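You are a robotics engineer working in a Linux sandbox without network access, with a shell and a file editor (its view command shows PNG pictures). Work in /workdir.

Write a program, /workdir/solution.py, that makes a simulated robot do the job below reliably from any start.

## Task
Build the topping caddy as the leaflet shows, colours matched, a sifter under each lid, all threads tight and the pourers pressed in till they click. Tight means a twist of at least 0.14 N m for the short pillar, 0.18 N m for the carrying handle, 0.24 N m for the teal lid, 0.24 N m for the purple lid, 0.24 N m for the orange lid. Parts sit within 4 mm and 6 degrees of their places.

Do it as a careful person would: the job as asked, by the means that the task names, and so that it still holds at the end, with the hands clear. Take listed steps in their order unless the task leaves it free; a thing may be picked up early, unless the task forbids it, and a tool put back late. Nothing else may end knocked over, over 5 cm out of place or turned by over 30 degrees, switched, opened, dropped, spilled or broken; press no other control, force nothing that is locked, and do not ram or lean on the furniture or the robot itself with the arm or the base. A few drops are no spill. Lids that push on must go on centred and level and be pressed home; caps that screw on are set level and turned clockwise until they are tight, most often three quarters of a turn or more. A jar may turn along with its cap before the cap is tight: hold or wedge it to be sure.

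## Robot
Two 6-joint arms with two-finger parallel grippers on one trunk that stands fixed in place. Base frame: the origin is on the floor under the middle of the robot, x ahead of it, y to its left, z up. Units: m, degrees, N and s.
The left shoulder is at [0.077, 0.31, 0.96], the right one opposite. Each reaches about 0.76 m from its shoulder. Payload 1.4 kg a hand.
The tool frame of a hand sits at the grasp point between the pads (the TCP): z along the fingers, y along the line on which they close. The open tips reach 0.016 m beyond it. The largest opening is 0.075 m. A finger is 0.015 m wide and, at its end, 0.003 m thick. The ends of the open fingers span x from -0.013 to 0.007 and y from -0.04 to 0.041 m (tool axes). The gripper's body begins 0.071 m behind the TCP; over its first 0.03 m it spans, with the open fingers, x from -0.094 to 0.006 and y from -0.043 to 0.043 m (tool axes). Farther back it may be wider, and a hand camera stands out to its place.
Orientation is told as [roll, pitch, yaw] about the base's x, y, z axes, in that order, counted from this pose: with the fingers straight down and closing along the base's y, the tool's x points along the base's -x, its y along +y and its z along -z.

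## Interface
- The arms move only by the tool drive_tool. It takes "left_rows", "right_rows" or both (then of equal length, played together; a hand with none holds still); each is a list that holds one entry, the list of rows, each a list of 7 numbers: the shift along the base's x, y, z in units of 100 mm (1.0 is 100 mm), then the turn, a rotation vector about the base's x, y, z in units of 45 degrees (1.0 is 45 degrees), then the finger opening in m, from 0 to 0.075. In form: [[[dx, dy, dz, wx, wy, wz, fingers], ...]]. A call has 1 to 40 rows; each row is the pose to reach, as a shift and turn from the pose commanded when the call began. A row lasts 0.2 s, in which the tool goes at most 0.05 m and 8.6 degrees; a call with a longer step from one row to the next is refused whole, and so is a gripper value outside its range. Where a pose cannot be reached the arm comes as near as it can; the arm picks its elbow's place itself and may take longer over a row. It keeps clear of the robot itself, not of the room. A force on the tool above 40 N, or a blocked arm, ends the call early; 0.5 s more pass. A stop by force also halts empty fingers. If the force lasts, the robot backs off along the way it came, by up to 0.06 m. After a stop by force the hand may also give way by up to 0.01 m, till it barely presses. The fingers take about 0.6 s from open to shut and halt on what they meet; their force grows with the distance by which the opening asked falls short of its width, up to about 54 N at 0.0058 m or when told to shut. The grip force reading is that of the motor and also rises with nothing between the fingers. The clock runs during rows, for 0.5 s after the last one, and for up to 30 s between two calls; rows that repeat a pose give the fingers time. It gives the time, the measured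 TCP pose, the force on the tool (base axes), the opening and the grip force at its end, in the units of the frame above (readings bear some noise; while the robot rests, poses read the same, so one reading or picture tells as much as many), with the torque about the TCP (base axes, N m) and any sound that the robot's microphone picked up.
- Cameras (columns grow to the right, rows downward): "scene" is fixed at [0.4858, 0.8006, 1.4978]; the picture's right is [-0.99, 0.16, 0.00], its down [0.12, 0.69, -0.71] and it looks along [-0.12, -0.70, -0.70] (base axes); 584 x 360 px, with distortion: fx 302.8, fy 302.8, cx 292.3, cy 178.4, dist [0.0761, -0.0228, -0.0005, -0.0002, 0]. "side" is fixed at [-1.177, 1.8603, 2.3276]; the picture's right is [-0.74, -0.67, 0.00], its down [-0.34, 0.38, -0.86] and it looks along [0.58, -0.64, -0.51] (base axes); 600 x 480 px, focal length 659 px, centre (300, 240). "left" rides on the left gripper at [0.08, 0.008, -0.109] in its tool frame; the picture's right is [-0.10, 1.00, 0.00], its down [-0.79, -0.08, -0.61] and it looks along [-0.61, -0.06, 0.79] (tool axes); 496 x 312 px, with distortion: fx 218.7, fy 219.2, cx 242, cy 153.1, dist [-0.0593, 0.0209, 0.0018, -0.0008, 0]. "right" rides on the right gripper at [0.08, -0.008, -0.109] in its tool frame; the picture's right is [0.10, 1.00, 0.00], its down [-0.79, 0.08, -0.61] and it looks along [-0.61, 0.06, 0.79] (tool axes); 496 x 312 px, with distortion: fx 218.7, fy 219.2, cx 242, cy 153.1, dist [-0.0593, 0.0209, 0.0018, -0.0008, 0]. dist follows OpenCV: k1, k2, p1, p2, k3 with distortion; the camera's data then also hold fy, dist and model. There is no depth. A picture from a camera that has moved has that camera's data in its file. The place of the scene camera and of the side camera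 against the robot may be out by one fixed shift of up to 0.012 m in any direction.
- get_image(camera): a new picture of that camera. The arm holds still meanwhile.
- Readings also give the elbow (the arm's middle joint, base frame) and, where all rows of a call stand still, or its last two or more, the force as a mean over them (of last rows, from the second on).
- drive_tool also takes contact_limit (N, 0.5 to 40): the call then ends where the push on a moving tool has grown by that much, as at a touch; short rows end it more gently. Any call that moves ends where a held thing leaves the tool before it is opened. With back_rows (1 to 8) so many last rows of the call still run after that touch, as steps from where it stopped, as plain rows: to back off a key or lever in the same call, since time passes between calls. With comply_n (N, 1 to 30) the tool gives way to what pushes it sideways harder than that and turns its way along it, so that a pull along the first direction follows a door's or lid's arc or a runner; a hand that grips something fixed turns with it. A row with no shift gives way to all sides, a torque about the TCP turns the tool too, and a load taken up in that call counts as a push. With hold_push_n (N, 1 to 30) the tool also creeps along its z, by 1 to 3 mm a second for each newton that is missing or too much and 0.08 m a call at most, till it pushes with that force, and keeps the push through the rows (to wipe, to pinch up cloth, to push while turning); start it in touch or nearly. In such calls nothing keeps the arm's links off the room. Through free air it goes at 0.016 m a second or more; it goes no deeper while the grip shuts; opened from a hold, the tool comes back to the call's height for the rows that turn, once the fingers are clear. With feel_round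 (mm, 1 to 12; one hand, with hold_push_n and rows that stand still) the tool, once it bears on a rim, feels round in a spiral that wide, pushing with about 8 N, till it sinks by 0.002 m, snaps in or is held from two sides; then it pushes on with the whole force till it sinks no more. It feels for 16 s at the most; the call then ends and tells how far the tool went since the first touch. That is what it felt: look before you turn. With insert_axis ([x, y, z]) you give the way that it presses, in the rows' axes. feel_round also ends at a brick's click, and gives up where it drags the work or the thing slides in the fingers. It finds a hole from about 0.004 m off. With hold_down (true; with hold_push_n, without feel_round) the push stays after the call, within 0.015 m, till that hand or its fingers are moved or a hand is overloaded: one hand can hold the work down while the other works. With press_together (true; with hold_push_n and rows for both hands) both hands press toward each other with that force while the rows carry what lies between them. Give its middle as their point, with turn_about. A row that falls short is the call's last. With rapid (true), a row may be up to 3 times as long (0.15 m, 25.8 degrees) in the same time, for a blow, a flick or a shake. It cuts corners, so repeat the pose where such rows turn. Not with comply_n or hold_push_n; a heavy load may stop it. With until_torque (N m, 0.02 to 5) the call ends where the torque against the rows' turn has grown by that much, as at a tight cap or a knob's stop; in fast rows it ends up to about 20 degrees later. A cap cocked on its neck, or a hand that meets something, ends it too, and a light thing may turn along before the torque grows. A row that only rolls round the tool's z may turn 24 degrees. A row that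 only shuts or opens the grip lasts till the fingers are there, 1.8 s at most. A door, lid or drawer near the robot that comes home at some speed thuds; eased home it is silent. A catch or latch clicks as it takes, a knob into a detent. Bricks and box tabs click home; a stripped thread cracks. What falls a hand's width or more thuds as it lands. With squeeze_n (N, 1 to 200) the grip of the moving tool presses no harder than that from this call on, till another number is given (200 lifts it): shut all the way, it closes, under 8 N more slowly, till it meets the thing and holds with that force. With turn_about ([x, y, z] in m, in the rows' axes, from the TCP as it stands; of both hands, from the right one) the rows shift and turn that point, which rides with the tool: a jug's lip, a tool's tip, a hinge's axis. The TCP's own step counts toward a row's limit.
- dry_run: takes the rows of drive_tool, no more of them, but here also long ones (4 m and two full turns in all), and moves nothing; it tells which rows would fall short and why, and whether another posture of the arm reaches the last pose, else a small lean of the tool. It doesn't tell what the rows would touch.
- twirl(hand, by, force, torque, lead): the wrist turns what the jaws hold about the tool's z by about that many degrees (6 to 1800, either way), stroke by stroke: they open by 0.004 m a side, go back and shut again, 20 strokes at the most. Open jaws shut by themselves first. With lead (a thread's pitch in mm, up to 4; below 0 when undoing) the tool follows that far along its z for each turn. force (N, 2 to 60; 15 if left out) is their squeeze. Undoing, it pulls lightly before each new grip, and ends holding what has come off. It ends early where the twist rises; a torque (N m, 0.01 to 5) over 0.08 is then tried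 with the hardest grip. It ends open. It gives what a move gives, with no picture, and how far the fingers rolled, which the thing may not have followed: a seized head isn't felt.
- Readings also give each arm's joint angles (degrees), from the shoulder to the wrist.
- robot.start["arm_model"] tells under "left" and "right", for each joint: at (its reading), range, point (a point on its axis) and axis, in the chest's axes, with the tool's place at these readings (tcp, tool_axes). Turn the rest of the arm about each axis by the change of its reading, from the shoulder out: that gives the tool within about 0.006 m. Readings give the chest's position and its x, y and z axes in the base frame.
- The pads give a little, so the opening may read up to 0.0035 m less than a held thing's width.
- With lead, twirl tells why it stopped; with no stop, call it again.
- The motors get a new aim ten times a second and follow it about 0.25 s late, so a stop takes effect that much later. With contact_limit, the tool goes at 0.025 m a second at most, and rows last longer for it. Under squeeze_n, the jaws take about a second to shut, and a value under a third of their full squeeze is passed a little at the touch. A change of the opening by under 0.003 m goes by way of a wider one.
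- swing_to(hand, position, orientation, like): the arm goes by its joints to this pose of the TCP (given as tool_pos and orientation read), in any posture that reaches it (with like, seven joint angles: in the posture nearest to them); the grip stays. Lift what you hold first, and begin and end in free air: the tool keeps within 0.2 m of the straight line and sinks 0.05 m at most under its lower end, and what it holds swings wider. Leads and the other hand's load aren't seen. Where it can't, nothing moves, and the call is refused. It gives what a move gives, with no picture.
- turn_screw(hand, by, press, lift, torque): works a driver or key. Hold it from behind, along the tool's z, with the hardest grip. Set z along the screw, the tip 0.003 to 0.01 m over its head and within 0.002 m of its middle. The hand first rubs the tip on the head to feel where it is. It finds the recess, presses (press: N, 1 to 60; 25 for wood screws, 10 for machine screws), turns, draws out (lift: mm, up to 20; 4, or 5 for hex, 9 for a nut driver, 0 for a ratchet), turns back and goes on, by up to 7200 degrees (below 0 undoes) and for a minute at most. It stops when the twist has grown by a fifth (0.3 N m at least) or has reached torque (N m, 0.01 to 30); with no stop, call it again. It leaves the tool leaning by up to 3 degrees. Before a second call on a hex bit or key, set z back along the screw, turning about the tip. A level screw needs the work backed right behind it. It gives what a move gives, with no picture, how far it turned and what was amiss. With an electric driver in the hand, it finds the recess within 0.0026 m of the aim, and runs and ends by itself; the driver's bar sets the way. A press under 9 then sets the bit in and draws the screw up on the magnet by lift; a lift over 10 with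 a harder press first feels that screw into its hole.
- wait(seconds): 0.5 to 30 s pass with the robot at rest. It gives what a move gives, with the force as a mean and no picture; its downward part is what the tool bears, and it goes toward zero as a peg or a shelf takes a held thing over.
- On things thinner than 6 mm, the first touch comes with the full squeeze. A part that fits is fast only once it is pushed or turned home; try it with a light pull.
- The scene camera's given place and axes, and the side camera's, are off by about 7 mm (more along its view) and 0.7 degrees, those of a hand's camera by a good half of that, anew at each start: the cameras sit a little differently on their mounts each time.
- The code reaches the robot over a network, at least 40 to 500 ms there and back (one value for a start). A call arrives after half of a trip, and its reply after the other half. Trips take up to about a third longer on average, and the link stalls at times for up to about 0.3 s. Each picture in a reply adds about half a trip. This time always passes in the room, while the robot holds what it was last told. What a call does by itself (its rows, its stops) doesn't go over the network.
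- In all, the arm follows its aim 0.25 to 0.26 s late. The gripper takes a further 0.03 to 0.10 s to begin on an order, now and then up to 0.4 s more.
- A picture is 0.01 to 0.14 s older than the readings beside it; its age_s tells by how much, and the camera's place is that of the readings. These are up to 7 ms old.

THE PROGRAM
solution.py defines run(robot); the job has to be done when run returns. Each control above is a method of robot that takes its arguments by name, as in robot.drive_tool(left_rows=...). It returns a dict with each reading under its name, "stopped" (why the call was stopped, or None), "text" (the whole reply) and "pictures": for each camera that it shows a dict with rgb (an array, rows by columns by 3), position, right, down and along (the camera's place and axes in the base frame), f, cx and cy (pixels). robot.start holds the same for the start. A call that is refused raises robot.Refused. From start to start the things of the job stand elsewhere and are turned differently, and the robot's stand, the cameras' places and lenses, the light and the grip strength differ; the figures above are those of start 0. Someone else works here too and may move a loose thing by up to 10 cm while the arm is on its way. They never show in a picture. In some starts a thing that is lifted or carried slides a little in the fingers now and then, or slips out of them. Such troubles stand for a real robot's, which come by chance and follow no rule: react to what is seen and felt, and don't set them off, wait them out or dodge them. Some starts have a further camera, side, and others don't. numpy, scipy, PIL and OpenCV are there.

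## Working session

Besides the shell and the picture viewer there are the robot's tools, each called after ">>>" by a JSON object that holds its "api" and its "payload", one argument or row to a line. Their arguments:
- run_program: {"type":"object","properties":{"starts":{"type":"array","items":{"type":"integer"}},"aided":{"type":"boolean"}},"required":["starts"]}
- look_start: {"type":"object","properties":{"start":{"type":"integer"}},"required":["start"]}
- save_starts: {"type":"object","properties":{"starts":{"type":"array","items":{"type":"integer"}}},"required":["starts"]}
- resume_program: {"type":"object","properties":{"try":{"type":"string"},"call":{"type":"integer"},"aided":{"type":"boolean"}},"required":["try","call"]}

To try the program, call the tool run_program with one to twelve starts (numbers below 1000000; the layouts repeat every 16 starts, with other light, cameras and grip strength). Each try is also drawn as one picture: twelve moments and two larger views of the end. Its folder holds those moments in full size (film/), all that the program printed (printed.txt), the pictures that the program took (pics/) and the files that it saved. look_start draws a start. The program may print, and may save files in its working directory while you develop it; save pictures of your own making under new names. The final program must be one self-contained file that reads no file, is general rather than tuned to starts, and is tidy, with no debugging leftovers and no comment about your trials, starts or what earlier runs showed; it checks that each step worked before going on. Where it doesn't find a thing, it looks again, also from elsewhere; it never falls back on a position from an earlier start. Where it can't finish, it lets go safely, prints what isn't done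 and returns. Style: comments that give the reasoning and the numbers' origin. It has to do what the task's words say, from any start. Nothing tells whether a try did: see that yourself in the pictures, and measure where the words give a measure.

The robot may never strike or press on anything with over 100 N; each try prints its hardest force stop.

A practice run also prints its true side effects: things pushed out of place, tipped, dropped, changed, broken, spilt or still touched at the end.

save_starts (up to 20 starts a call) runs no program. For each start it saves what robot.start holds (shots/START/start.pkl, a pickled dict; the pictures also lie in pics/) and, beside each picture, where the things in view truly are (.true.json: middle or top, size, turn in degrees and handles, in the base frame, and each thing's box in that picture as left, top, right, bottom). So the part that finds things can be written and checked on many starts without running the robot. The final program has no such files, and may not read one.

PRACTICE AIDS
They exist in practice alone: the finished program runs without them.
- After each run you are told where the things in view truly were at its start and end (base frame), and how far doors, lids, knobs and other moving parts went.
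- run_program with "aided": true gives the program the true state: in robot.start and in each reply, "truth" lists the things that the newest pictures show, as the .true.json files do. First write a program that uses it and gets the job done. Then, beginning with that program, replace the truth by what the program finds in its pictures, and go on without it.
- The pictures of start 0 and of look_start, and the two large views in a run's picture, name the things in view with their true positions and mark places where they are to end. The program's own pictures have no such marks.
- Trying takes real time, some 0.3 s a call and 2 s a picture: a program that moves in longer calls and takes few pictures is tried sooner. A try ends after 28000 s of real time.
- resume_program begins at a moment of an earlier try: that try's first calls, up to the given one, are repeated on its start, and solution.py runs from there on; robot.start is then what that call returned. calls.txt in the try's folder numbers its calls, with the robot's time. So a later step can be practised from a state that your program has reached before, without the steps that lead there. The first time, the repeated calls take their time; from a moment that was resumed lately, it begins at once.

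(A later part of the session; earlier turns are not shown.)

View /workdir/v/a.png

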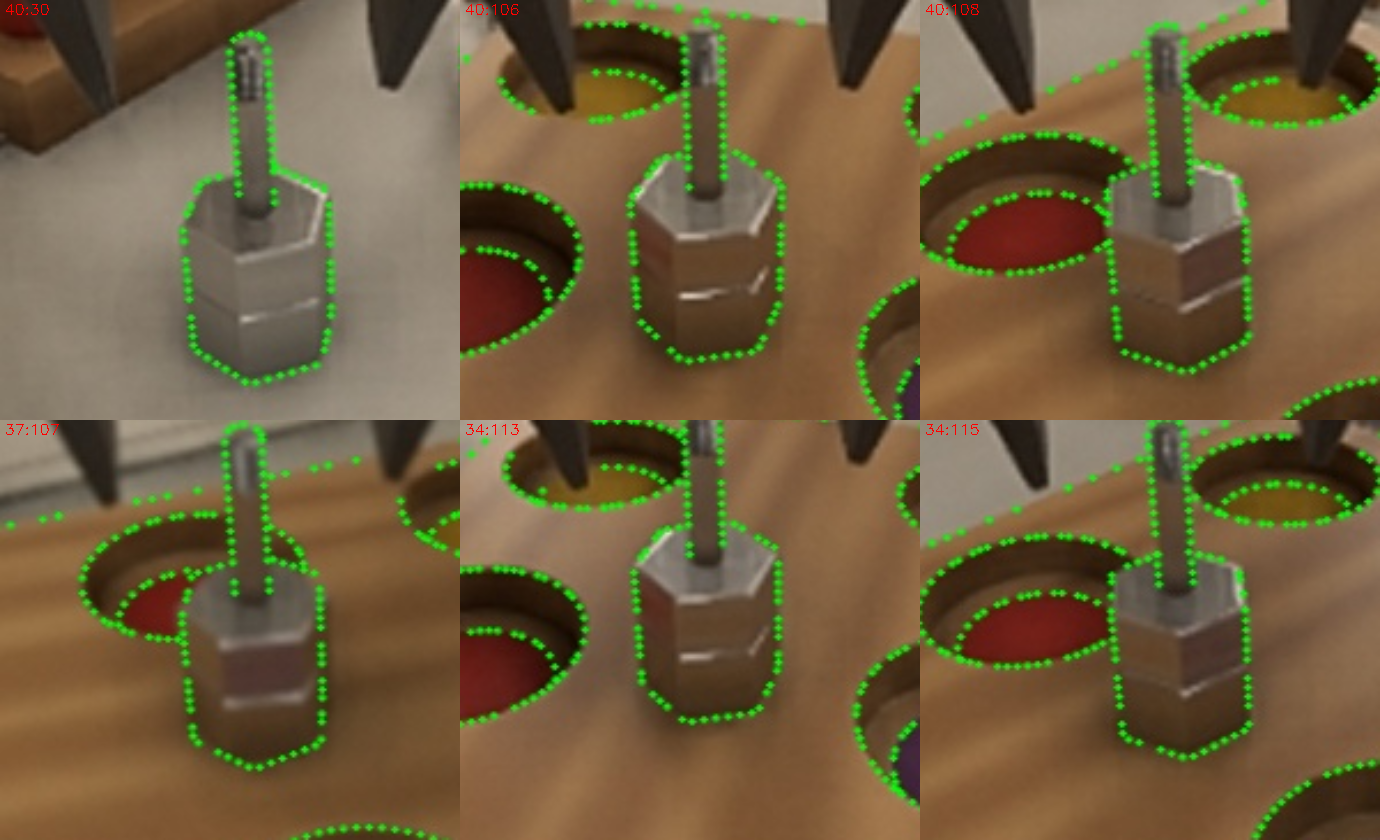

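```bash
cd /workdir; ls; wc -l src/*.py dev/*.py; cat src/a_math.py src/b_shapes.py
```

```text
__pycache__
dev
mont.py
pics
runs
shots
solution.py
src
src_v1
src_v2
src_v3
start0
tr.py
v
   124 src/a_math.py
   304 src/b_shapes.py
   108 src/c_belief.py
   200 src/d_arm.py
   280 src/e_view.py
   190 src/f_bench.py
   253 src/g_motion.py
   447 src/h_skills.py
   321 src/i_job.py
     9 dev/an1.py
     8 dev/an2.py
    13 dev/an3.py
    13 dev/an4.py
     9 dev/c0.py
    12 dev/c1.py
    21 dev/c2.py
    55 dev/cal.py
    13 dev/cal2.py
    47 dev/cal3.py
    37 dev/cal4.py
    16 dev/cal5.py
    34 dev/de.py
    21 dev/de2.py
    25 dev/ds.py
   139 dev/dv.py
    68 dev/e1.py
     8 dev/ed.py
   292 dev/ed1.py
    78 dev/ed10.py
    92 dev/ed11.py
   243 dev/ed12.py
    88 dev/ed2.py
    67 dev/ed3.py
    50 dev/ed4.py
    21 dev/ed5.py
   459 dev/ed6.py
    31 dev/ed7.py
    19 dev/ed8.py
    15 dev/ed9.py
    35 dev/ex1.py
    22 dev/f1.py
    60 dev/f2.py
    27 dev/feas.py
     2 dev/feas2.py
    19 dev/g1.py
    51 dev/g2.py
    18 dev/g3.py
     6 dev/g4.py
    20 dev/g5.py
    28 dev/g6.py
    17 dev/hue.py
    20 dev/k1.py
    43 dev/kin.py
    18 dev/lay.py
    14 dev/lay2.py
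    53 dev/lib.py
    40 dev/lib0.py
    12 dev/mb.py
    12 dev/mk.py
    41 dev/mock.py
     8 dev/ov.py
     8 dev/ovs.py
     8 dev/p1.py
    16 dev/q0.py
    13 dev/q1.py
    13 dev/q2.py
    14 dev/q3.py
    18 dev/q4.py
    14 dev/rec.py
     6 dev/rp.py
    23 dev/scan.py
    14 dev/sv.py
    16 dev/sv2.py
    15 dev/sv3.py
    21 dev/t1.py
    16 dev/t2.py
    22 dev/two.py
    55 dev/v0.py
     4 dev/v2.py
    32 dev/virt.py
    10 dev/w1.py
    22 dev/w2.py
    23 dev/x1.py
    20 dev/x2.py
     2 dev/x3.py
    11 dev/x4.py
    24 dev/x5.py
  5236 total
"""Builds the topping caddy with two soft arms and their hand cameras."""
from collections import Counter, namedtuple
from contextlib import suppress
from itertools import product

import cv2
import numpy as np
from scipy.sparse.csgraph import dijkstra
from scipy.spatial import ConvexHull

MM = 0.001
DEG = np.pi / 180
TABLE = 0.74                                # height of the bench top
X, Y, Z = np.eye(3)
FINGERS_DOWN = np.diag([-1.0, 1.0, -1.0])   # tool axes at orientation [0, 0, 0]


# ------------------------------------------------------------------ geometry

def length(v):
    return float(np.linalg.norm(v))


def unit(v):
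    return v / (np.linalg.norm(v, axis=-1, keepdims=True) + 1e-12)


def skew(v):
    return np.array([[0, -v[2], v[1]], [v[2], 0, -v[0]], [-v[1], v[0], 0]])


def rot(v):
    """Rotation matrix of a rotation vector."""
    return cv2.Rodrigues(np.array(v, float))[0]


def rotvec(R):
    v = np.array([R[2, 1] - R[1, 2], R[0, 2] - R[2, 0], R[1, 0] - R[0, 1]]) / 2
    sine, cosine = length(v), (np.trace(R) - 1) / 2
    if sine < 1e-6:
        return v if cosine > 0 else cv2.Rodrigues(np.array(R))[0].ravel()
    return v * np.arctan2(sine, cosine) / sine


def squared_up(axes):
    """The rotation matrix nearest to three rounded axes."""
    u, _, vt = np.linalg.svd(np.array(axes, float).T)
    return u @ vt


def pose(p=(0, 0, 0), R=np.eye(3)):
    T = np.eye(4)
    T[:3, :3], T[:3, 3] = R, p
    return T


def inverse(T):
    return pose(-T[:3, :3].T @ T[:3, 3], T[:3, :3].T)


def apply(T, points):
    return points @ T[:3, :3].T + T[:3, 3]


def nudged(T, d):
    """T shifted by d[:3] and turned about its own origin by d[3:], in its parent's axes."""
    return pose(T[:3, 3] + d[:3], rot(d[3:6]) @ T[:3, :3])


def shifted(T, v):
    return pose(T[:3, 3] + v, T[:3, :3])


def turned(T, point, w):
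    """T turned by the rotation vector w about a point."""
    R = rot(w)
    return pose(point + R @ (T[:3, 3] - point), R @ T[:3, :3])


def difference(A, B):
    """The nudge that takes B to A."""
    return np.concatenate([A[:3, 3] - B[:3, 3], rotvec(A[:3, :3] @ B[:3, :3].T)])


def lever(arm):
    """Carries a nudge over to a point that lies `arm` away on the same body."""
    M = np.eye(6)
    M[:3, 3:] = -skew(arm)
    return M


def both(R):
    return np.kron(np.eye(2), R)


def yaw_of(T):
    return np.arctan2(T[1, 0], T[0, 0])


def tilt_of(T):
    return np.arccos(np.clip(T[2, 2], -1, 1))


def wrap(angle, period=2 * np.pi):
    return (angle + period / 2) % period - period / 2


def upright(p, yaw=0.0):
    return pose(p, rot(Z * yaw))


def hand_pose(p, heading, lean):
    """Tool pose with a level closing line, the fingers leaning from straight down toward `heading`."""
    return pose(p, rot(Z * heading) @ rot(-Y * lean) @ FINGERS_DOWN)


def heading_of(T):
    return np.arctan2(-T[0, 1], T[1, 1])


def spread(across, along, tilt, spin):
    """Standard deviations of a pose, from mm and degrees, with z as its axis."""
    return np.array([across * MM, across * MM, along * MM, tilt * DEG, tilt * DEG, spin * DEG])


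# -------------------------------------------------------------------- shapes
# A solid answers two questions in its own frame: how far points are from it, and whether it
# lies between an eye and those points. It also lists the edges that an eye sees of it, each
# as (points, tangents, outward directions, material on the inner side).

EDGE_STEP = 2.0 * MM    # about 3 pixels at grasping distance, so that samples are independent


def circle(centre, radius):
    a = np.linspace(0, 2 * np.pi, max(8, int(2 * np.pi * radius / EDGE_STEP)), endpoint=False)
    out = np.stack([np.cos(a), np.sin(a), 0 * a], 1)
    return centre + radius * out, np.stack([-out[:, 1], out[:, 0], 0 * a], 1), out


def line(a, b, outward, step=EDGE_STEP):
    n = max(1, round(length(b - a) / step))
    t = (np.arange(n)[:, None] + 0.5) / n
    return a + t * (b - a), np.tile(unit(b - a), (n, 1)), np.tile(outward, (n, 1))


class Lathe:
    """A solid of revolution: (radius, height, material up to the next point) in mm, bottom to top."""

    def __init__(self, *profile):
        self.rz = np.array([p[:2] for p in profile], float) * MM
        self.material = [p[2] if len(p) > 2 else None for p in profile]
        step = unit(np.diff(self.rz, axis=0))
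        self.normal = np.stack([step[:, 1], -step[:, 0]], 1)
        rising = step[:, 1] > 0.01
        self.r0, self.z0 = self.rz[:-1][rising].T
        self.r1, self.z1 = self.rz[1:][rising].T

    def distance(self, P):
        r, z = np.hypot(P[:, :1], P[:, 1:2]), P[:, 2:]
        slope = (self.r1 - self.r0) / (self.z1 - self.z0)
        side = (r - self.r0 - slope * (np.clip(z, self.z0, self.z1) - self.z0)) / np.hypot(1, slope)
        end = np.maximum(self.z0 - z, z - self.z1)
        return np.where((side > 0) & (end > 0), np.hypot(side, end), np.maximum(side, end)).min(1)

    def hides(self, eye, P, grow):
        d = P - eye
        dz = np.where(np.abs(d[:, 2:]) < 1e-6, 1e-6, d[:, 2:])
        ta, tb = (self.z0 - grow - eye[2]) / dz, (self.z1 + grow - eye[2]) / dz
        lo, hi = np.maximum(np.minimum(ta, tb), 0), np.minimum(np.maximum(ta, tb), 1)
        slope = (self.r1 - self.r0) / (self.z1 - self.z0)
        r, dr = self.r0 + grow + slope * (eye[2] - self.z0), slope * dz
        # Along a ray, (distance from the axis)^2 - (the cone's radius)^2 is a parabola.
        a = (d[:, :2] ** 2).sum(1, keepdims=True) - dr ** 2
        b = d[:, :2] @ eye[:2, None] - r * dr
        c = eye[:2] @ eye[:2] - r ** 2
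        least = np.min([a * t * t + 2 * b * t + c for t in (lo, hi, np.clip(-b / (a + 1e-12), lo, hi))], 0)
        return ((lo < hi) & (least < 0) & (self.z1 - self.z0 > -2 * grow)).any(1)

    def edges(self, eye):
        far, bearing = np.hypot(eye[0], eye[1]), np.arctan2(eye[1], eye[0])
        for i, (nr, nz) in enumerate(self.normal):
            (r, z), (r1, z1), material = self.rz[i], self.rz[i + 1], self.material[i]
            grazing = (nr * r - nz * (eye[2] - z)) / (nr * far + 1e-12)
            if material and nr > 0 and abs(grazing) < 1:
                for a in bearing + np.arccos(grazing) * np.array([-1, 1]):
                    out = np.array([np.cos(a), np.sin(a), 0])
                    yield *line(r * out + z * Z, r1 * out + z1 * Z, nr * out + nz * Z), material
            mr, mz = self.normal[i - 1]
            if i and material and self.material[i - 1] and mr * nz - mz * nr > 0:
                P, T, out = circle(z * Z, r)
                below, above = mr * out + mz * Z, nr * out + nz * Z
                keep = (((eye - P) * below).sum(1) > 0) != (((eye - P) * above).sum(1) > 0)
                yield P[keep], T[keep], (below + above)[keep], material


class Prism:
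    """An upright convex prism (corners counter-clockwise, mm), perhaps with round holes."""

    def __init__(self, corners, z0, z1, material, holes=(), bore=0.0, floor=None):
        self.corners = np.c_[np.array(corners) * MM, np.zeros(len(corners))]
        self.next = np.roll(self.corners, -1, 0)
        self.normal = np.cross(unit(self.next - self.corners), Z)
        self.offset = (self.normal * self.corners).sum(1)
        self.z0, self.z1, self.material = z0 * MM, z1 * MM, material
        self.holes, self.bore = np.array(holes).reshape(-1, 2), bore * MM
        self.floor = -1.0 if floor is None else floor * MM

    def outside(self, P):
        """Distance from the prism's outline, seen from above."""
        d = (P @ self.normal.T - self.offset).max(1)
        if self.bore:
            inside = self.bore - np.linalg.norm(P[:, None, :2] - self.holes, axis=2).min(1)
            d = np.maximum(d, np.minimum(inside, P[:, 2] - self.floor))
        return d

    def distance(self, P):
        return np.maximum(self.outside(P), np.maximum(self.z0 - P[:, 2], P[:, 2] - self.z1))

    def hides(self, eye, P, grow):
        hidden = np.zeros(len(P), bool)
        for z in np.linspace(self.z0 - grow, self.z1 + grow, 4):
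            t = (z - eye[2]) / (P[:, 2] - eye[2] + 1e-9)
            hidden |= (t > 0) & (t < 1) & (self.outside(eye + t[:, None] * (P - eye)) < grow)
        return hidden

    def edges(self, eye):
        front = self.normal @ eye > self.offset
        step = EDGE_STEP * (2 if self.bore else 1)
        for i, (a, b, n) in enumerate(zip(self.corners, self.next, self.normal)):
            if front[i] != front[i - 1]:
                yield *line(a + self.z0 * Z, a + self.z1 * Z, n + self.normal[i - 1]), self.material
            for z, up in ((self.z0, -1), (self.z1, 1)):
                # A block with blind pockets stands on the bench; shadow blurs its lower edges.
                if front[i] != (up * (eye[2] - z) > 0) and (up > 0 or self.floor < 0):
                    yield *line(a + z * Z, b + z * Z, n + up * Z, step), self.material
        for hole in self.holes:
            for z, up in ((self.z0, -1), (self.z1, 1)):
                P, T, out = circle(np.r_[hole, z], self.bore)
                if self.floor < 0:
                    keep = (((P - eye) * out).sum(1) > 0) != (up * (eye[2] - z) > 0)
                    yield P[keep], T[keep], (up * Z - out)[keep], self.material
                elif up > 0:        # a pocket's wall is darker than the top, so the whole rim shows
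                    yield P, T, -out, 'rim'


class Mark:
    """A flat round patch of colour (mm) that faces up."""

    def __init__(self, centre, radius, material):
        self.ring, self.material = circle(np.array(centre) * MM, radius * MM), material

    def distance(self, P):
        return np.ones(len(P))

    def hides(self, eye, P, grow):
        return np.zeros(len(P), bool)

    def edges(self, eye):
        up = eye - self.ring[0][0]
        if up[2] > 0.25 * length(up):       # at a flatter angle it melts into its surroundings
            yield *self.ring, self.material


class Dots(Mark):
    """Small dark holes in a flat top (mm). Each is sampled at its middle, across four directions."""

    def __init__(self, centres):
        a = np.tile(np.arange(4) * 45 * DEG, len(centres))[:, None]
        # The long tangents keep these samples from being thinned out.
        self.ring = np.repeat(centres, 4, 0) * MM, 20 * (np.cos(a) * Y - np.sin(a) * X), np.cos(a) * X + np.sin(a) * Y + 9 * Z
        self.material = 'hole'


def skin(solid, low, high, step, seeds=np.zeros((0, 3))):
    """Points on a solid's surface, about `step` apart, for collision checks."""
    fine = step / 4
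    grid = np.stack(np.meshgrid(*[np.linspace(a, b, int((b - a) / fine) + 2) for a, b in zip(low, high)]), -1).reshape(-1, 3)
    depth = solid.distance(grid)
    on = (depth < 1e-4) & (depth > -fine)
    # Of the points in each cell, the one farthest from the middle is kept: it marks an edge if there is one.
    points = grid[on][np.argsort(-np.linalg.norm((grid[on] - (low + high) / 2) / (high - low), axis=1))]
    return np.vstack([seeds, points[np.unique(np.round(points / step), axis=0, return_index=True)[1]]])


class Hull:
    """The convex hull of some points (mm)."""

    def __init__(self, corners, step=12):
        self.corners = np.array(corners, float) * MM
        hull = ConvexHull(self.corners)
        planes = np.unique(hull.equations.round(7), axis=0)
        self.normal, self.offset = planes[:, :3], -planes[:, 3]
        self.centre = self.corners.mean(0)
        self.size = np.linalg.norm(self.corners - self.centre, axis=1).max()
        self.skin = skin(self, self.corners.min(0), self.corners.max(0), step * MM, self.corners)

    def distance(self, P):
        return (P @ self.normal.T - self.offset).max(1)

    def hides(self, eye, P, grow):
        room, rate = self.offset + grow - self.normal @ eye, (P - eye) @ self.normal.T
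        t = room / np.where(np.abs(rate) < 1e-9, 1e-9, rate)
        return np.where(rate < 0, t, 0).max(1).clip(0) < np.where(rate >= 0, t, 1).min(1).clip(None, 1)


def box(xs, ys, zs, step=14):
    return Hull([(x, y, z) for x in xs for y in ys for z in zs], step)


# The share of an outline that has to agree for a part to count as found. Plain outlines agree more easily.
SURE = {'lid': 0.85, 'sifter': 0.88, 'pillar': 0.72}


class Shape:
    """A part's solids. Its main material shows at the height `anchor`. One that is not round may have probes:
    (point, material, whether that material shows there)."""

    def __init__(self, kind, radius, height, material, anchor, solids, symmetry=None, probes=()):
        self.kind, self.material, self.solids, self.probes = kind, material, solids, probes
        self.radius, self.height, self.anchor = radius * MM, height * MM, anchor * MM
        self.sure = SURE.get(kind, 0.7)
        self.symmetry = symmetry and symmetry * DEG     # None: the same all round
        self.centre, self.size = Z * self.height / 2, np.hypot(self.radius, self.height / 2)
        reach = self.radius * (X + Y)
        self.skin = skin(self, -reach, reach + Z * self.height, np.clip(self.radius / 3, 6 * MM, 16 * MM))

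    def distance(self, P):
        return np.min([s.distance(P) for s in self.solids], 0)

    def footprint(self, P):
        """How far points are from the shape as seen from above, holes left out."""
        if self.symmetry and self.radius > 0.05:
            return np.linalg.norm(np.maximum(np.abs(P[:, :2]) - np.abs(self.skin[:, :2]).max(0), 0), axis=1)
        return np.hypot(P[:, 0], P[:, 1]) - self.radius

    def hides(self, eye, P, grow):
        return np.any([s.hides(eye, P, grow) for s in self.solids], 0)

    def edges(self, eye):
        P, T, out, material = join([e for s in self.solids for e in s.edges(eye)])
        keep = ~self.hides(eye, P + 0.5 * MM * unit(out), -0.3 * MM)
        return P[keep], T[keep], out[keep], material[keep]


def join(edges):
    return (*(np.vstack([e[i] for e in edges]) for i in range(3)),
            np.concatenate([np.full(len(e[0]), MATERIALS.index(e[3])) for e in edges]))


# Sizes in mm, measured by fitting these models to close-up pictures of the parts.
OILS, SPICES = ('yellow', 'red', 'green'), ('orange', 'purple', 'teal')
MATERIALS = (*OILS, *SPICES, 'wood', 'rim', 'black', 'steel', 'hole', 'dull')
# The base's x runs along the two rows and its y from the shakers' row to the cruets' row.
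POCKETS = {'green': (-78, 52), 'red': (0, 52), 'yellow': (78, 52),
           'teal': (-78, -52), 'purple': (0, -52), 'orange': (78, -52)}
BOARD = np.array([(116, 88), (-116, 88), (-116, -88), (116, -88)])
HOLES = np.array(list(POCKETS.values())) * MM
BASE_TOP, POCKET_FLOOR, STUD_TOP = 23, 11, 34

BASE = Shape('base', 146, STUD_TOP, 'wood', BASE_TOP, [
    Prism(BOARD * 0.998, 0, BASE_TOP, 'wood', HOLES, 24.9, POCKET_FLOOR),
    Lathe((3, BASE_TOP), (3, STUD_TOP)),
    *[Mark((*xy, 11.4), 17.9, colour) for colour, xy in POCKETS.items()]], 360,
    [(np.r_[xy, 11.4] * MM, colour, 1) for colour, xy in POCKETS.items()]
    + [(np.array([x, y, BASE_TOP]) * MM, 'wood', 1) for x in (-39, 39) for y in (-60, 60)])
PLATE = Shape('plate', 146, 22, 'black', 4, [
    Prism(BOARD, 0, 4, 'black', HOLES, 25.5),
    Lathe((15, 4), (15, 22))], 180,
    [(np.r_[hole, 0], 'black', 0) for hole in HOLES]
    + [(np.array([x, y, 4]) * MM, 'black', 1) for x, y in ((-39, 60), (39, 60), (-39, -60), (39, -60), (-100, 0), (100, 0))])
PILLAR = Shape('pillar', 13, 57, 'steel', 18, [
    Prism([(12.8 * np.cos(a), 12.8 * np.sin(a)) for a in np.arange(6) * 60 * DEG], 0, 26, 'steel'),
    Lathe((2.9, 26, 'steel'), (2.9, 56, 'steel'), (2, 57, 'steel'), (0, 57))], 60)
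HANDLE = Shape('handle', 16, 134, 'wood', 118, [
    Lathe((0, 0, 'steel'), (12, 0, 'steel'), (12, 14), (10.3, 14, 'wood'), (8.7, 95, 'wood'), (15.7, 108.5, 'wood'), (15.7, 126, 'wood'),
          (7.6, 133.4, 'wood'), (0, 133.4))])
SIFTER_DOTS = np.array([(0, 0, 18)] + [(9.5 * np.cos(a * DEG), 9.5 * np.sin(a * DEG), 18) for a in (0, 60, 120, 180, 300)])
SIFTER = Shape('sifter', 21, 18, 'hole', 18, [
    Lathe((0, 0, 'dull'), (17.5, 0, 'dull'), (17.5, 8, 'steel'), (21, 8, 'steel'), (21, 16.7, 'steel'), (20, 18, 'steel'), (0, 18)),
    Dots(SIFTER_DOTS)], 360, [(dot * MM, 'hole', 1) for dot in SIFTER_DOTS])


def cruet_shape(c):     # the label, from 55 to 80 mm, has no contrast against the bench
    return Shape('cruet', 23.5, 135, c, 110, [
        Lathe((0, 0, c), (21.4, 0, c), (22.4, 1, c), (22.8, 55), (23, 80, c), (23, 93, c), (19.5, 102, c),
              (11.6, 114.5, c), (11.6, 133.5, c), (11, 134.3, c), (0, 134.3))])


def pourer_shape(c):
    return Shape('pourer', 13, 60, c, 17, [
        Lathe((0, 0, 'dull'), (8, 0, 'dull'), (8, 14, c), (12.6, 14, c), (12.6, 27, c), (7, 27), (4.5, 33, 'steel'), (2.7, 59),
              (0, 59))])


def shaker_shape(c):
    return Shape('shaker', 23.5, 88, c, 84, [
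        Lathe((0, 0, c), (21.6, 0, c), (22.6, 1, c), (22.8, 42), (23, 66, c), (23, 76, c), (21.7, 77.5, c),
              (21.6, 86.5, c), (21, 87.4, c), (0, 87.4))])


def lid_shape(c):
    return Shape('lid', 26, 22, c, 12, [Lathe((0, 0, c), (25.7, 0, c), (25.9, 21, c), (25.4, 22, c), (0, 22))])


# The gripper in its tool frame, measured in pictures taken by the other hand. A finger is told
# by its sections (z, x from, x to, y from, y to), with y counted outward from its pad.
FINGER = [(16, -6, 7, 0, 2.5), (-6, -24, 7.5, 0.5, 9), (-33, -46, 8, 2, 19), (-50, -93, 8, 3, 29), (-66, -93, 8, 3, 29)]
FINGER_HULLS = [Hull([(x, y, z) for z, x0, x1, y0, y1 in pair for x in (x0, x1) for y in (y0, y1)], step)
                for *pair, step in zip(FINGER, FINGER[1:], (6, 9, 12, 14))]
PALM_HULLS = [box((-94, 6), (-50, 50), (-86, -58)), box((-94, -14), (-30, 30), (-190, -86))]
CAMERA_HULL = box((66, 104), (-22, 22), (-136, -98))
# A finger's outline as its own camera sees it: up the slanted edge, round the tip, down the back.
FINGER_OUTLINE = np.array([(-41.2, 1.7, -25.5), (-7.8, -0.3, 10.6), (2.85, -0.05, 15.75), (7.5, 1.85, 16.8),
                           (6.9, 7.6, -12.1), (7.2, 14.7, -29.8)]) * MM
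FINGER_OUTWARD = np.array([(-1, -1, 0), (0, -1, 1), (1, 0, 1), (1, 1, 0), (1, 1, 0.0)])


def finger_edges(width):
    corners = FINGER_OUTLINE + Y * width / 2
    return join([(*line(a * mirror, b * mirror, out * mirror), 'black') for mirror in (1, X - Y + Z)
                 for a, b, out in zip(corners, corners[1:], FINGER_OUTWARD)])


def hand_solids(side, width):
    """The gripper as (solid, its pose in the tool frame)."""
    fingers = [pose(Y * s * width / 2, np.diag([1.0, s, 1])) for s in (1, -1)]
    return ([(hull, T) for T in fingers for hull in FINGER_HULLS] + [(hull, pose()) for hull in PALM_HULLS]
            + [(CAMERA_HULL, pose(Y * (0.008 if side == 'left' else -0.008)))])
```

```bash
cd /workdir; cat src/c_belief.py src/d_arm.py
```

```text
# -------------------------------------------------------------------- belief
# One Kalman filter holds the errors of both arms, of the cameras' mounts and of every part's
# pose. A picture only tells where a part is relative to a camera; the filter shares that out.

class Belief:
    def __init__(self):
        self.cov = np.zeros((0, 0))
        self.owners = []

    def add(self, owner, sigma):
        n, m = len(self.cov), len(sigma)
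        self.cov = np.pad(self.cov, (0, m))
        self.cov[n:, n:] = np.diag(np.square(sigma))
        self.owners.append(owner)
        return slice(n, n + m)

    def replace(self, slot, J, sigma):
        """The states in `slot` become J times the old state, plus fresh noise."""
        rows = J @ self.cov
        self.cov[slot, :], self.cov[:, slot] = rows, rows.T
        self.cov[slot, slot] = rows @ J.T + np.diag(np.square(sigma))

    def loosen(self, slot, sigma, axes=np.eye(3)):
        self.cov[slot, slot] += both(axes) @ np.diag(np.square(sigma)) @ both(axes).T

    def correct(self, J, before, found, after):
        """J times the state had covariance `before`; it was `found`, with covariance `after`."""
        gain = np.linalg.solve(before, J @ self.cov).T
        self.cov -= gain @ (before - after) @ gain.T
        self.cov = (self.cov + self.cov.T) / 2
        step = gain @ found
        for owner in self.owners:
            owner.correct(step[owner.slot])

    def observe(self, J, found, sigma):
        """J times the state was measured as `found`, with independent errors `sigma`."""
        before = J @ self.cov @ J.T + 1e-14 * np.eye(len(J))
        gain = before @ np.linalg.inv(before + np.diag(np.square(sigma)))
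        self.correct(J, before, gain @ found, before - gain @ before)


class Body:
    """Something with a pose in the room (`world`) that depends on the filter's state (`jacobian`)."""

    def relative_jacobian(self, other):
        if other is None:
            return self.jacobian()
        return self.jacobian() - lever(self.world()[:3, 3] - other.world()[:3, 3]) @ other.jacobian()


class Frame(Body):
    """An uncertain pose, relative to a parent frame or (parent None) to the room."""

    def __init__(self, belief, parent, local, sigma):
        self.belief, self.parent, self.local = belief, parent, local
        self.slot = belief.add(self, sigma)

    def correct(self, step):
        self.local = nudged(self.local, step)

    def world(self):
        return self.parent.world() @ self.local if self.parent else self.local

    def jacobian(self):
        """How the pose in the room is nudged by each of the filter's states."""
        if self.parent:
            R = self.parent.world()[:3, :3]
            J = lever(R @ self.local[:3, 3]) @ self.parent.jacobian()
        else:
            R, J = np.eye(3), np.zeros((6, len(self.belief.cov)))
        J[:, self.slot] += both(R)
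        return J

    def hand_over(self, parent, sigma):
        """From now on it rides with `parent`; the change may have disturbed it by `sigma`."""
        T = parent.world() if parent else np.eye(4)
        J = both(T[:3, :3].T) @ self.relative_jacobian(parent)
        self.parent, self.local = parent, inverse(T) @ self.world()
        self.belief.replace(self.slot, J, sigma)

    def put(self, parent, local, sigma):
        """Forgets what was known and takes it to be at `local`."""
        self.parent, self.local = parent, local
        self.belief.replace(self.slot, np.zeros((6, len(self.belief.cov))), sigma)


class Part(Frame):
    def __init__(self, belief, name, shape, foot=TABLE):
        super().__init__(belief, None, pose(), np.zeros(6))
        self.name, self.shape = name, shape
        self.foot = foot        # the height at which it is laid out
        self.seat = None        # once it is built in
        self.fast = False       # once it is screwed or pressed home
        self.known = False
        self.sightings = self.misses = 0
        self.tried = []         # the holds that have been used on it in this step

    def middle(self):
        return apply(self.world(), Z * self.shape.height / 2)

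    def bottom(self):
        """The lowest of the parts that this one is built on, or itself."""
        return self.parent.bottom() if isinstance(self.parent, Part) else self

    def carrier(self):
        return self.bottom().parent



# ----------------------------------------------------------------------- arm

# Link sizes from robot.start['arm_model'].
SHOULDER, SHOULDER_OFFSET, UPPER_ARM, FOREARM, WRIST = np.array([0.06, 0.3, 0]), 0.02, 0.264, (0.245, 0.060), 0.074
WRIST_IN_TOOL = np.array([-0.044, 0, -0.1663])
GEAR = np.array([80, 80, 80, 10, 10, 10.0])     # N m/rad, from the lag of each joint under load
STRAIGHT = 34 * DEG     # with the elbow straighter than this, the hand strays from its readings by up to 15 mm
OPEN = 0.075
# How the true arm differs from its readings, as (usual value, spread). Fitted to camera poses that
# were measured against the parts; this model leaves 0.4 mm and 0.06 degrees unexplained.
ZERO_ERRORS = np.zeros(6), np.array([1.2, 1, 1, 3, 2.5, 2.5]) * DEG
BENDING = np.array([0, .05, .01, .3, .6, 0]) * DEG, np.array([0, .03, .03, .2, .4, 0]) * DEG   # per N m of weight
REST = np.zeros(6), np.array([.06, .06, .08, .1, .1, .1]) * DEG     # new with each REST_RANGE of motion
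STAND = np.r_[0, 0, 0, 0, -0.75 * DEG, 0], np.r_[13 * MM, 4 * MM, 4 * MM, 0.3 * DEG, 0.45 * DEG, 0]
REST_RANGE = 15 * DEG
SLACK = np.array([.12, .02, 0, .02, .05, .04]) * DEG    # a joint trails its motor by this much
FRICTION = np.array([.11, .25, .15, .12, .13, .15]) * DEG   # and the motor trails its command by this much
TURNOVER = 0.08 * DEG       # a smaller step back is not worth reversing a joint for


class Arm(Body):
    """Kinematics of one arm, with what is learned about how its readings err."""

    def __init__(self, belief, side, start):
        self.belief, self.side, self.sign = belief, side, 1 if side == 'left' else -1
        model = start['arm_model'][side]
        self.limits = np.array([r for r, axis in zip(model['range'], model['axis']) if length(axis)]) * DEG
        self.shoulder = start['chest position'] + SHOULDER * [1, self.sign, 1]

        self.errors, sigma = np.hstack([ZERO_ERRORS, BENDING, REST, STAND])
        self.slot = belief.add(self, sigma)
        self.joints, self.slack = np.zeros(6), np.zeros(6)
        self.read(start)
        self.command = self.reading         # the pose that rows are counted from
        self.sense = np.zeros(6)            # from -1 to 1, the way that each joint last moved
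        self.sag = np.zeros(6)              # how far the joints hang off their command, friction and load aside
        self.load = 0.0                     # the weight (N) that the hand bears
        self.aim = min(self.width, OPEN)
        self.held, self.pinch = None, 0.0   # the part that it carries, and how wide the fingers stood on it
        self.origin = None                  # the hold in which it took that part up, and the part's pose then
        self.in_hand = None                 # the part's pose in the hand as it was taken
        self.whites = []

        # The camera's reported place is the tool reading plus the mount, plus a fixed shift.
        picture = start['pictures'][side]
        axes = squared_up([picture[k] for k in ('right', 'down', 'along')])
        self.mount = pose([0.080, 0.0078 * self.sign, -0.1094], self.reading[:3, :3].T @ axes)
        self.camera_shift = picture['position'] - (self.reading @ self.mount)[:3, 3]
        self.camera = Frame(belief, self, self.mount, np.zeros(6))
        belief.loosen(self.camera.slot, spread(2.5, 5, 0.3, 0.3), self.mount[:3, :3])

    def stand(self):
        return nudged(pose(self.shoulder), self.errors[18:])

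    def chain(self, q):
        """Where the tool and the joints truly are at true joint angles q (..., 6)."""
        T, points, _ = self.ideal_chain(q)
        S = self.stand() @ pose(-self.shoulder)
        return S @ T, apply(S, points)

    def solve(self, T):
        """The true joint angles for true tool poses T (..., 4, 4)."""
        return self.ideal_solve(pose(self.shoulder) @ inverse(self.stand()) @ np.asarray(T))

    def ideal_chain(self, q):
        """Tool poses at joint angles q as the robot reckons them, with each joint's point and axis."""
        q1, q2, q3, q4, q5, q6 = np.moveaxis(q[..., None], -2, 0)
        bearing, fore, pitch = -self.sign * q1, q2 + q3 - np.pi / 2, q2 + q3 + q4 - np.pi

        def turn(a, b, angle):
            return np.cos(angle) * a + np.sin(angle) * b, np.cos(angle) * b - np.sin(angle) * a

        out, side = turn(X, Y, bearing)
        (up3, out3), (up4, out4) = turn(Z, out, fore), turn(Z, out, pitch)
        side5, up5 = turn(side, up4, self.sign * (q5 - np.pi / 2))
        out6, side6 = turn(out4, side5, self.sign * q6)
        p2 = self.shoulder + SHOULDER_OFFSET * out
        p3 = p2 + UPPER_ARM * turn(Z, out, q2)[0]
        p4 = p3 + FOREARM[0] * out3 + FOREARM[1] * up3
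        p5 = p4 - WRIST * up4
        T = np.zeros(q.shape[:-1] + (4, 4))
        T[..., :3, :3] = np.stack([-out6, side6, -up5], -1)
        T[..., :3, 3], T[..., 3, 3] = p5 - T[..., :3, :3] @ WRIST_IN_TOOL, 1
        return (T, np.stack([self.shoulder + 0 * out, p2, p3, p4, p5, p5], -2),
                np.stack([-self.sign * Z + 0 * out, side, side, side, self.sign * out4, self.sign * up5], -2))

    def forward(self, q):
        T, points, axes = self.ideal_chain(q)
        return T, np.vstack([np.cross(axes, T[:3, 3] - points).T, axes.T])

    def ideal_solve(self, T):
        """The reverse of `ideal_chain`, elbow up. Out of reach, the elbow is straight."""
        wrist = T[..., :3, 3] + T[..., :3, :3] @ WRIST_IN_TOOL - self.shoulder
        bearing = np.arctan2(wrist[..., 1], wrist[..., 0])
        c, s, R = np.cos(bearing)[..., None], np.sin(bearing)[..., None], T[..., :3, :3] @ FINGERS_DOWN
        out, side = c * R[..., 0, :] + s * R[..., 1, :], c * R[..., 1, :] - s * R[..., 0, :]
        pitch = np.arctan2(out[..., 2], R[..., 2, 2])
        r = np.hypot(wrist[..., 0], wrist[..., 1]) + WRIST * np.sin(pitch) - SHOULDER_OFFSET
        z = wrist[..., 2] + WRIST * np.cos(pitch)
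        fore = np.hypot(*FOREARM)
        bend = np.arccos(np.clip((r * r + z * z - UPPER_ARM ** 2 - fore ** 2) / (2 * UPPER_ARM * fore), -1, 1))
        q2 = np.arctan2(r, z) - np.arctan2(fore * np.sin(bend), UPPER_ARM + fore * np.cos(bend))
        q3 = bend + np.arctan2(FOREARM[1], FOREARM[0])
        return np.stack([-self.sign * bearing, q2, q3, pitch + np.pi - q2 - q3,
                         np.pi / 2 - self.sign * np.arcsin(np.clip(side[..., 2], -1, 1)),
                         self.sign * np.arctan2(side[..., 0], side[..., 1])], -1)

    def room(self, q):
        """How far true joint angles q, and their readings, are from a limit or a straight elbow."""
        low = np.maximum(self.limits[:, 0], np.r_[-np.inf, -np.inf, STRAIGHT, -np.inf, 10 * DEG, -np.inf])
        pair = np.stack([q, self.as_read(q)])
        return np.minimum(pair - low, self.limits[:, 1] - pair).min((0, -1))

    def error_terms(self, q):
        """True minus read joint angles are this matrix times the joints' errors."""
        T, points, axes = self.ideal_chain(q)
        # Rough masses (kg) at the elbow, the wrist and the palm; the filter learns the scale.
        palm = T[..., :3, 3] + T[..., :3, :3] @ [-0.044, 0, -0.12]
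        weight = sum((np.cross(at[..., None, :] - points, -9.8 * kg * Z) * axes).sum(-1) * (np.arange(6) < carriers)
                     for kg, at, carriers in ((1.2, points[..., 2, :], 2), (1.0, points[..., 3, :], 3), (1.0, palm, 6)))
        one = np.ones_like(q)
        return np.concatenate([one, weight, one], -1)[..., None, :] * np.tile(np.eye(6), 3)

    def as_read(self, q):
        """What the joints read when they truly stand at q."""
        return q - self.error_terms(q - self.errors[:6]) @ self.errors[:18] - self.slack

    def springs(self, q):
        """How far the joints at postures q give way per unit of force and torque about the TCP."""
        T, points, axes = self.chain(q)[0], *self.ideal_chain(q)[1:]
        return np.concatenate([np.cross(axes, T[..., None, :3, 3] - points), axes], -1) / GEAR[:, None]

    def commands(self, postures, wrench):
        """The poses to command so that the arm passes these true postures while the tool exerts `wrench`."""
        senses = []
        for step in np.diff(postures, axis=0, prepend=self.posture()[None]):
            self.sense = np.clip(self.sense + step / TURNOVER, -1, 1)
            senses.append(self.sense)
        lead = (self.springs(postures) @ (wrench + np.r_[Z * self.load, 0, 0, 0])[..., None])[..., 0]
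        return self.ideal_chain(self.as_read(postures) + self.slack + self.sag + (FRICTION + SLACK) * senses + lead)[0]

    def strain(self):
        """How far the joints are held back from their command by something other than friction and load."""
        return (self.ideal_solve(self.command) - self.joints - self.sag - FRICTION * self.sense
                - self.springs(self.posture())[:, 2] * self.load)

    def correct(self, step):
        self.errors = self.errors + step
        self.state = None

    def now(self):
        if self.state is None:
            terms = self.error_terms(self.joints)
            q = self.joints + terms @ self.errors[:18] + self.slack
            T = self.chain(q)[0]
            self.state = T, np.hstack([self.forward(q)[1] @ terms, lever(T[:3, 3] - self.shoulder)]), q
        return self.state

    def world(self):
        return self.now()[0]

    def posture(self):
        return self.now()[2]

    def jacobian(self):
        J = np.zeros((6, len(self.belief.cov)))
        J[:, self.slot] = self.now()[1]
        return J

    def bearing(self, point):
        return np.arctan2(point[1] - self.shoulder[1], point[0] - self.shoulder[0])

    def read(self, reply):
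        roll, pitch, yaw = np.array(reply[self.side + '_orientation']) * DEG
        self.width = reply[self.side + '_grip_width']
        self.note(pose(reply[self.side + '_tool_pos'], rot(Z * yaw) @ rot(Y * pitch) @ rot(X * roll) @ FINGERS_DOWN))

    def note(self, reading):
        """Takes a new tool reading. It is finer than the joint readings, so the joints follow from it."""
        q = self.ideal_solve(reading)
        self.slack = np.clip(self.slack - (q - self.joints), -SLACK, SLACK)
        keep = np.exp(-np.abs(q - self.joints).max() / REST_RANGE)
        if keep < 0.995:
            rest = slice(self.slot.start + 12, self.slot.start + 18)
            self.errors[12:18] *= keep
            self.belief.replace(rest, keep * np.eye(len(self.belief.cov))[rest], np.sqrt(1 - keep ** 2) * REST[1])
        self.reading, self.joints, self.state = reading, q, None

    def note_way(self, commands):
        """The side from which each joint came to its end decides where its slack lies."""
        way = self.ideal_solve(np.array(commands))
        for q in way - way[-1]:
            self.slack = np.where(np.abs(q) > 1 * DEG, np.sign(q) * SLACK, self.slack)
        self.state = None

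    def note_picture(self, picture):
        axes = squared_up([picture[k] for k in ('right', 'down', 'along')])
        self.note(pose(picture['position'] - self.camera_shift, axes) @ inverse(self.mount))
```

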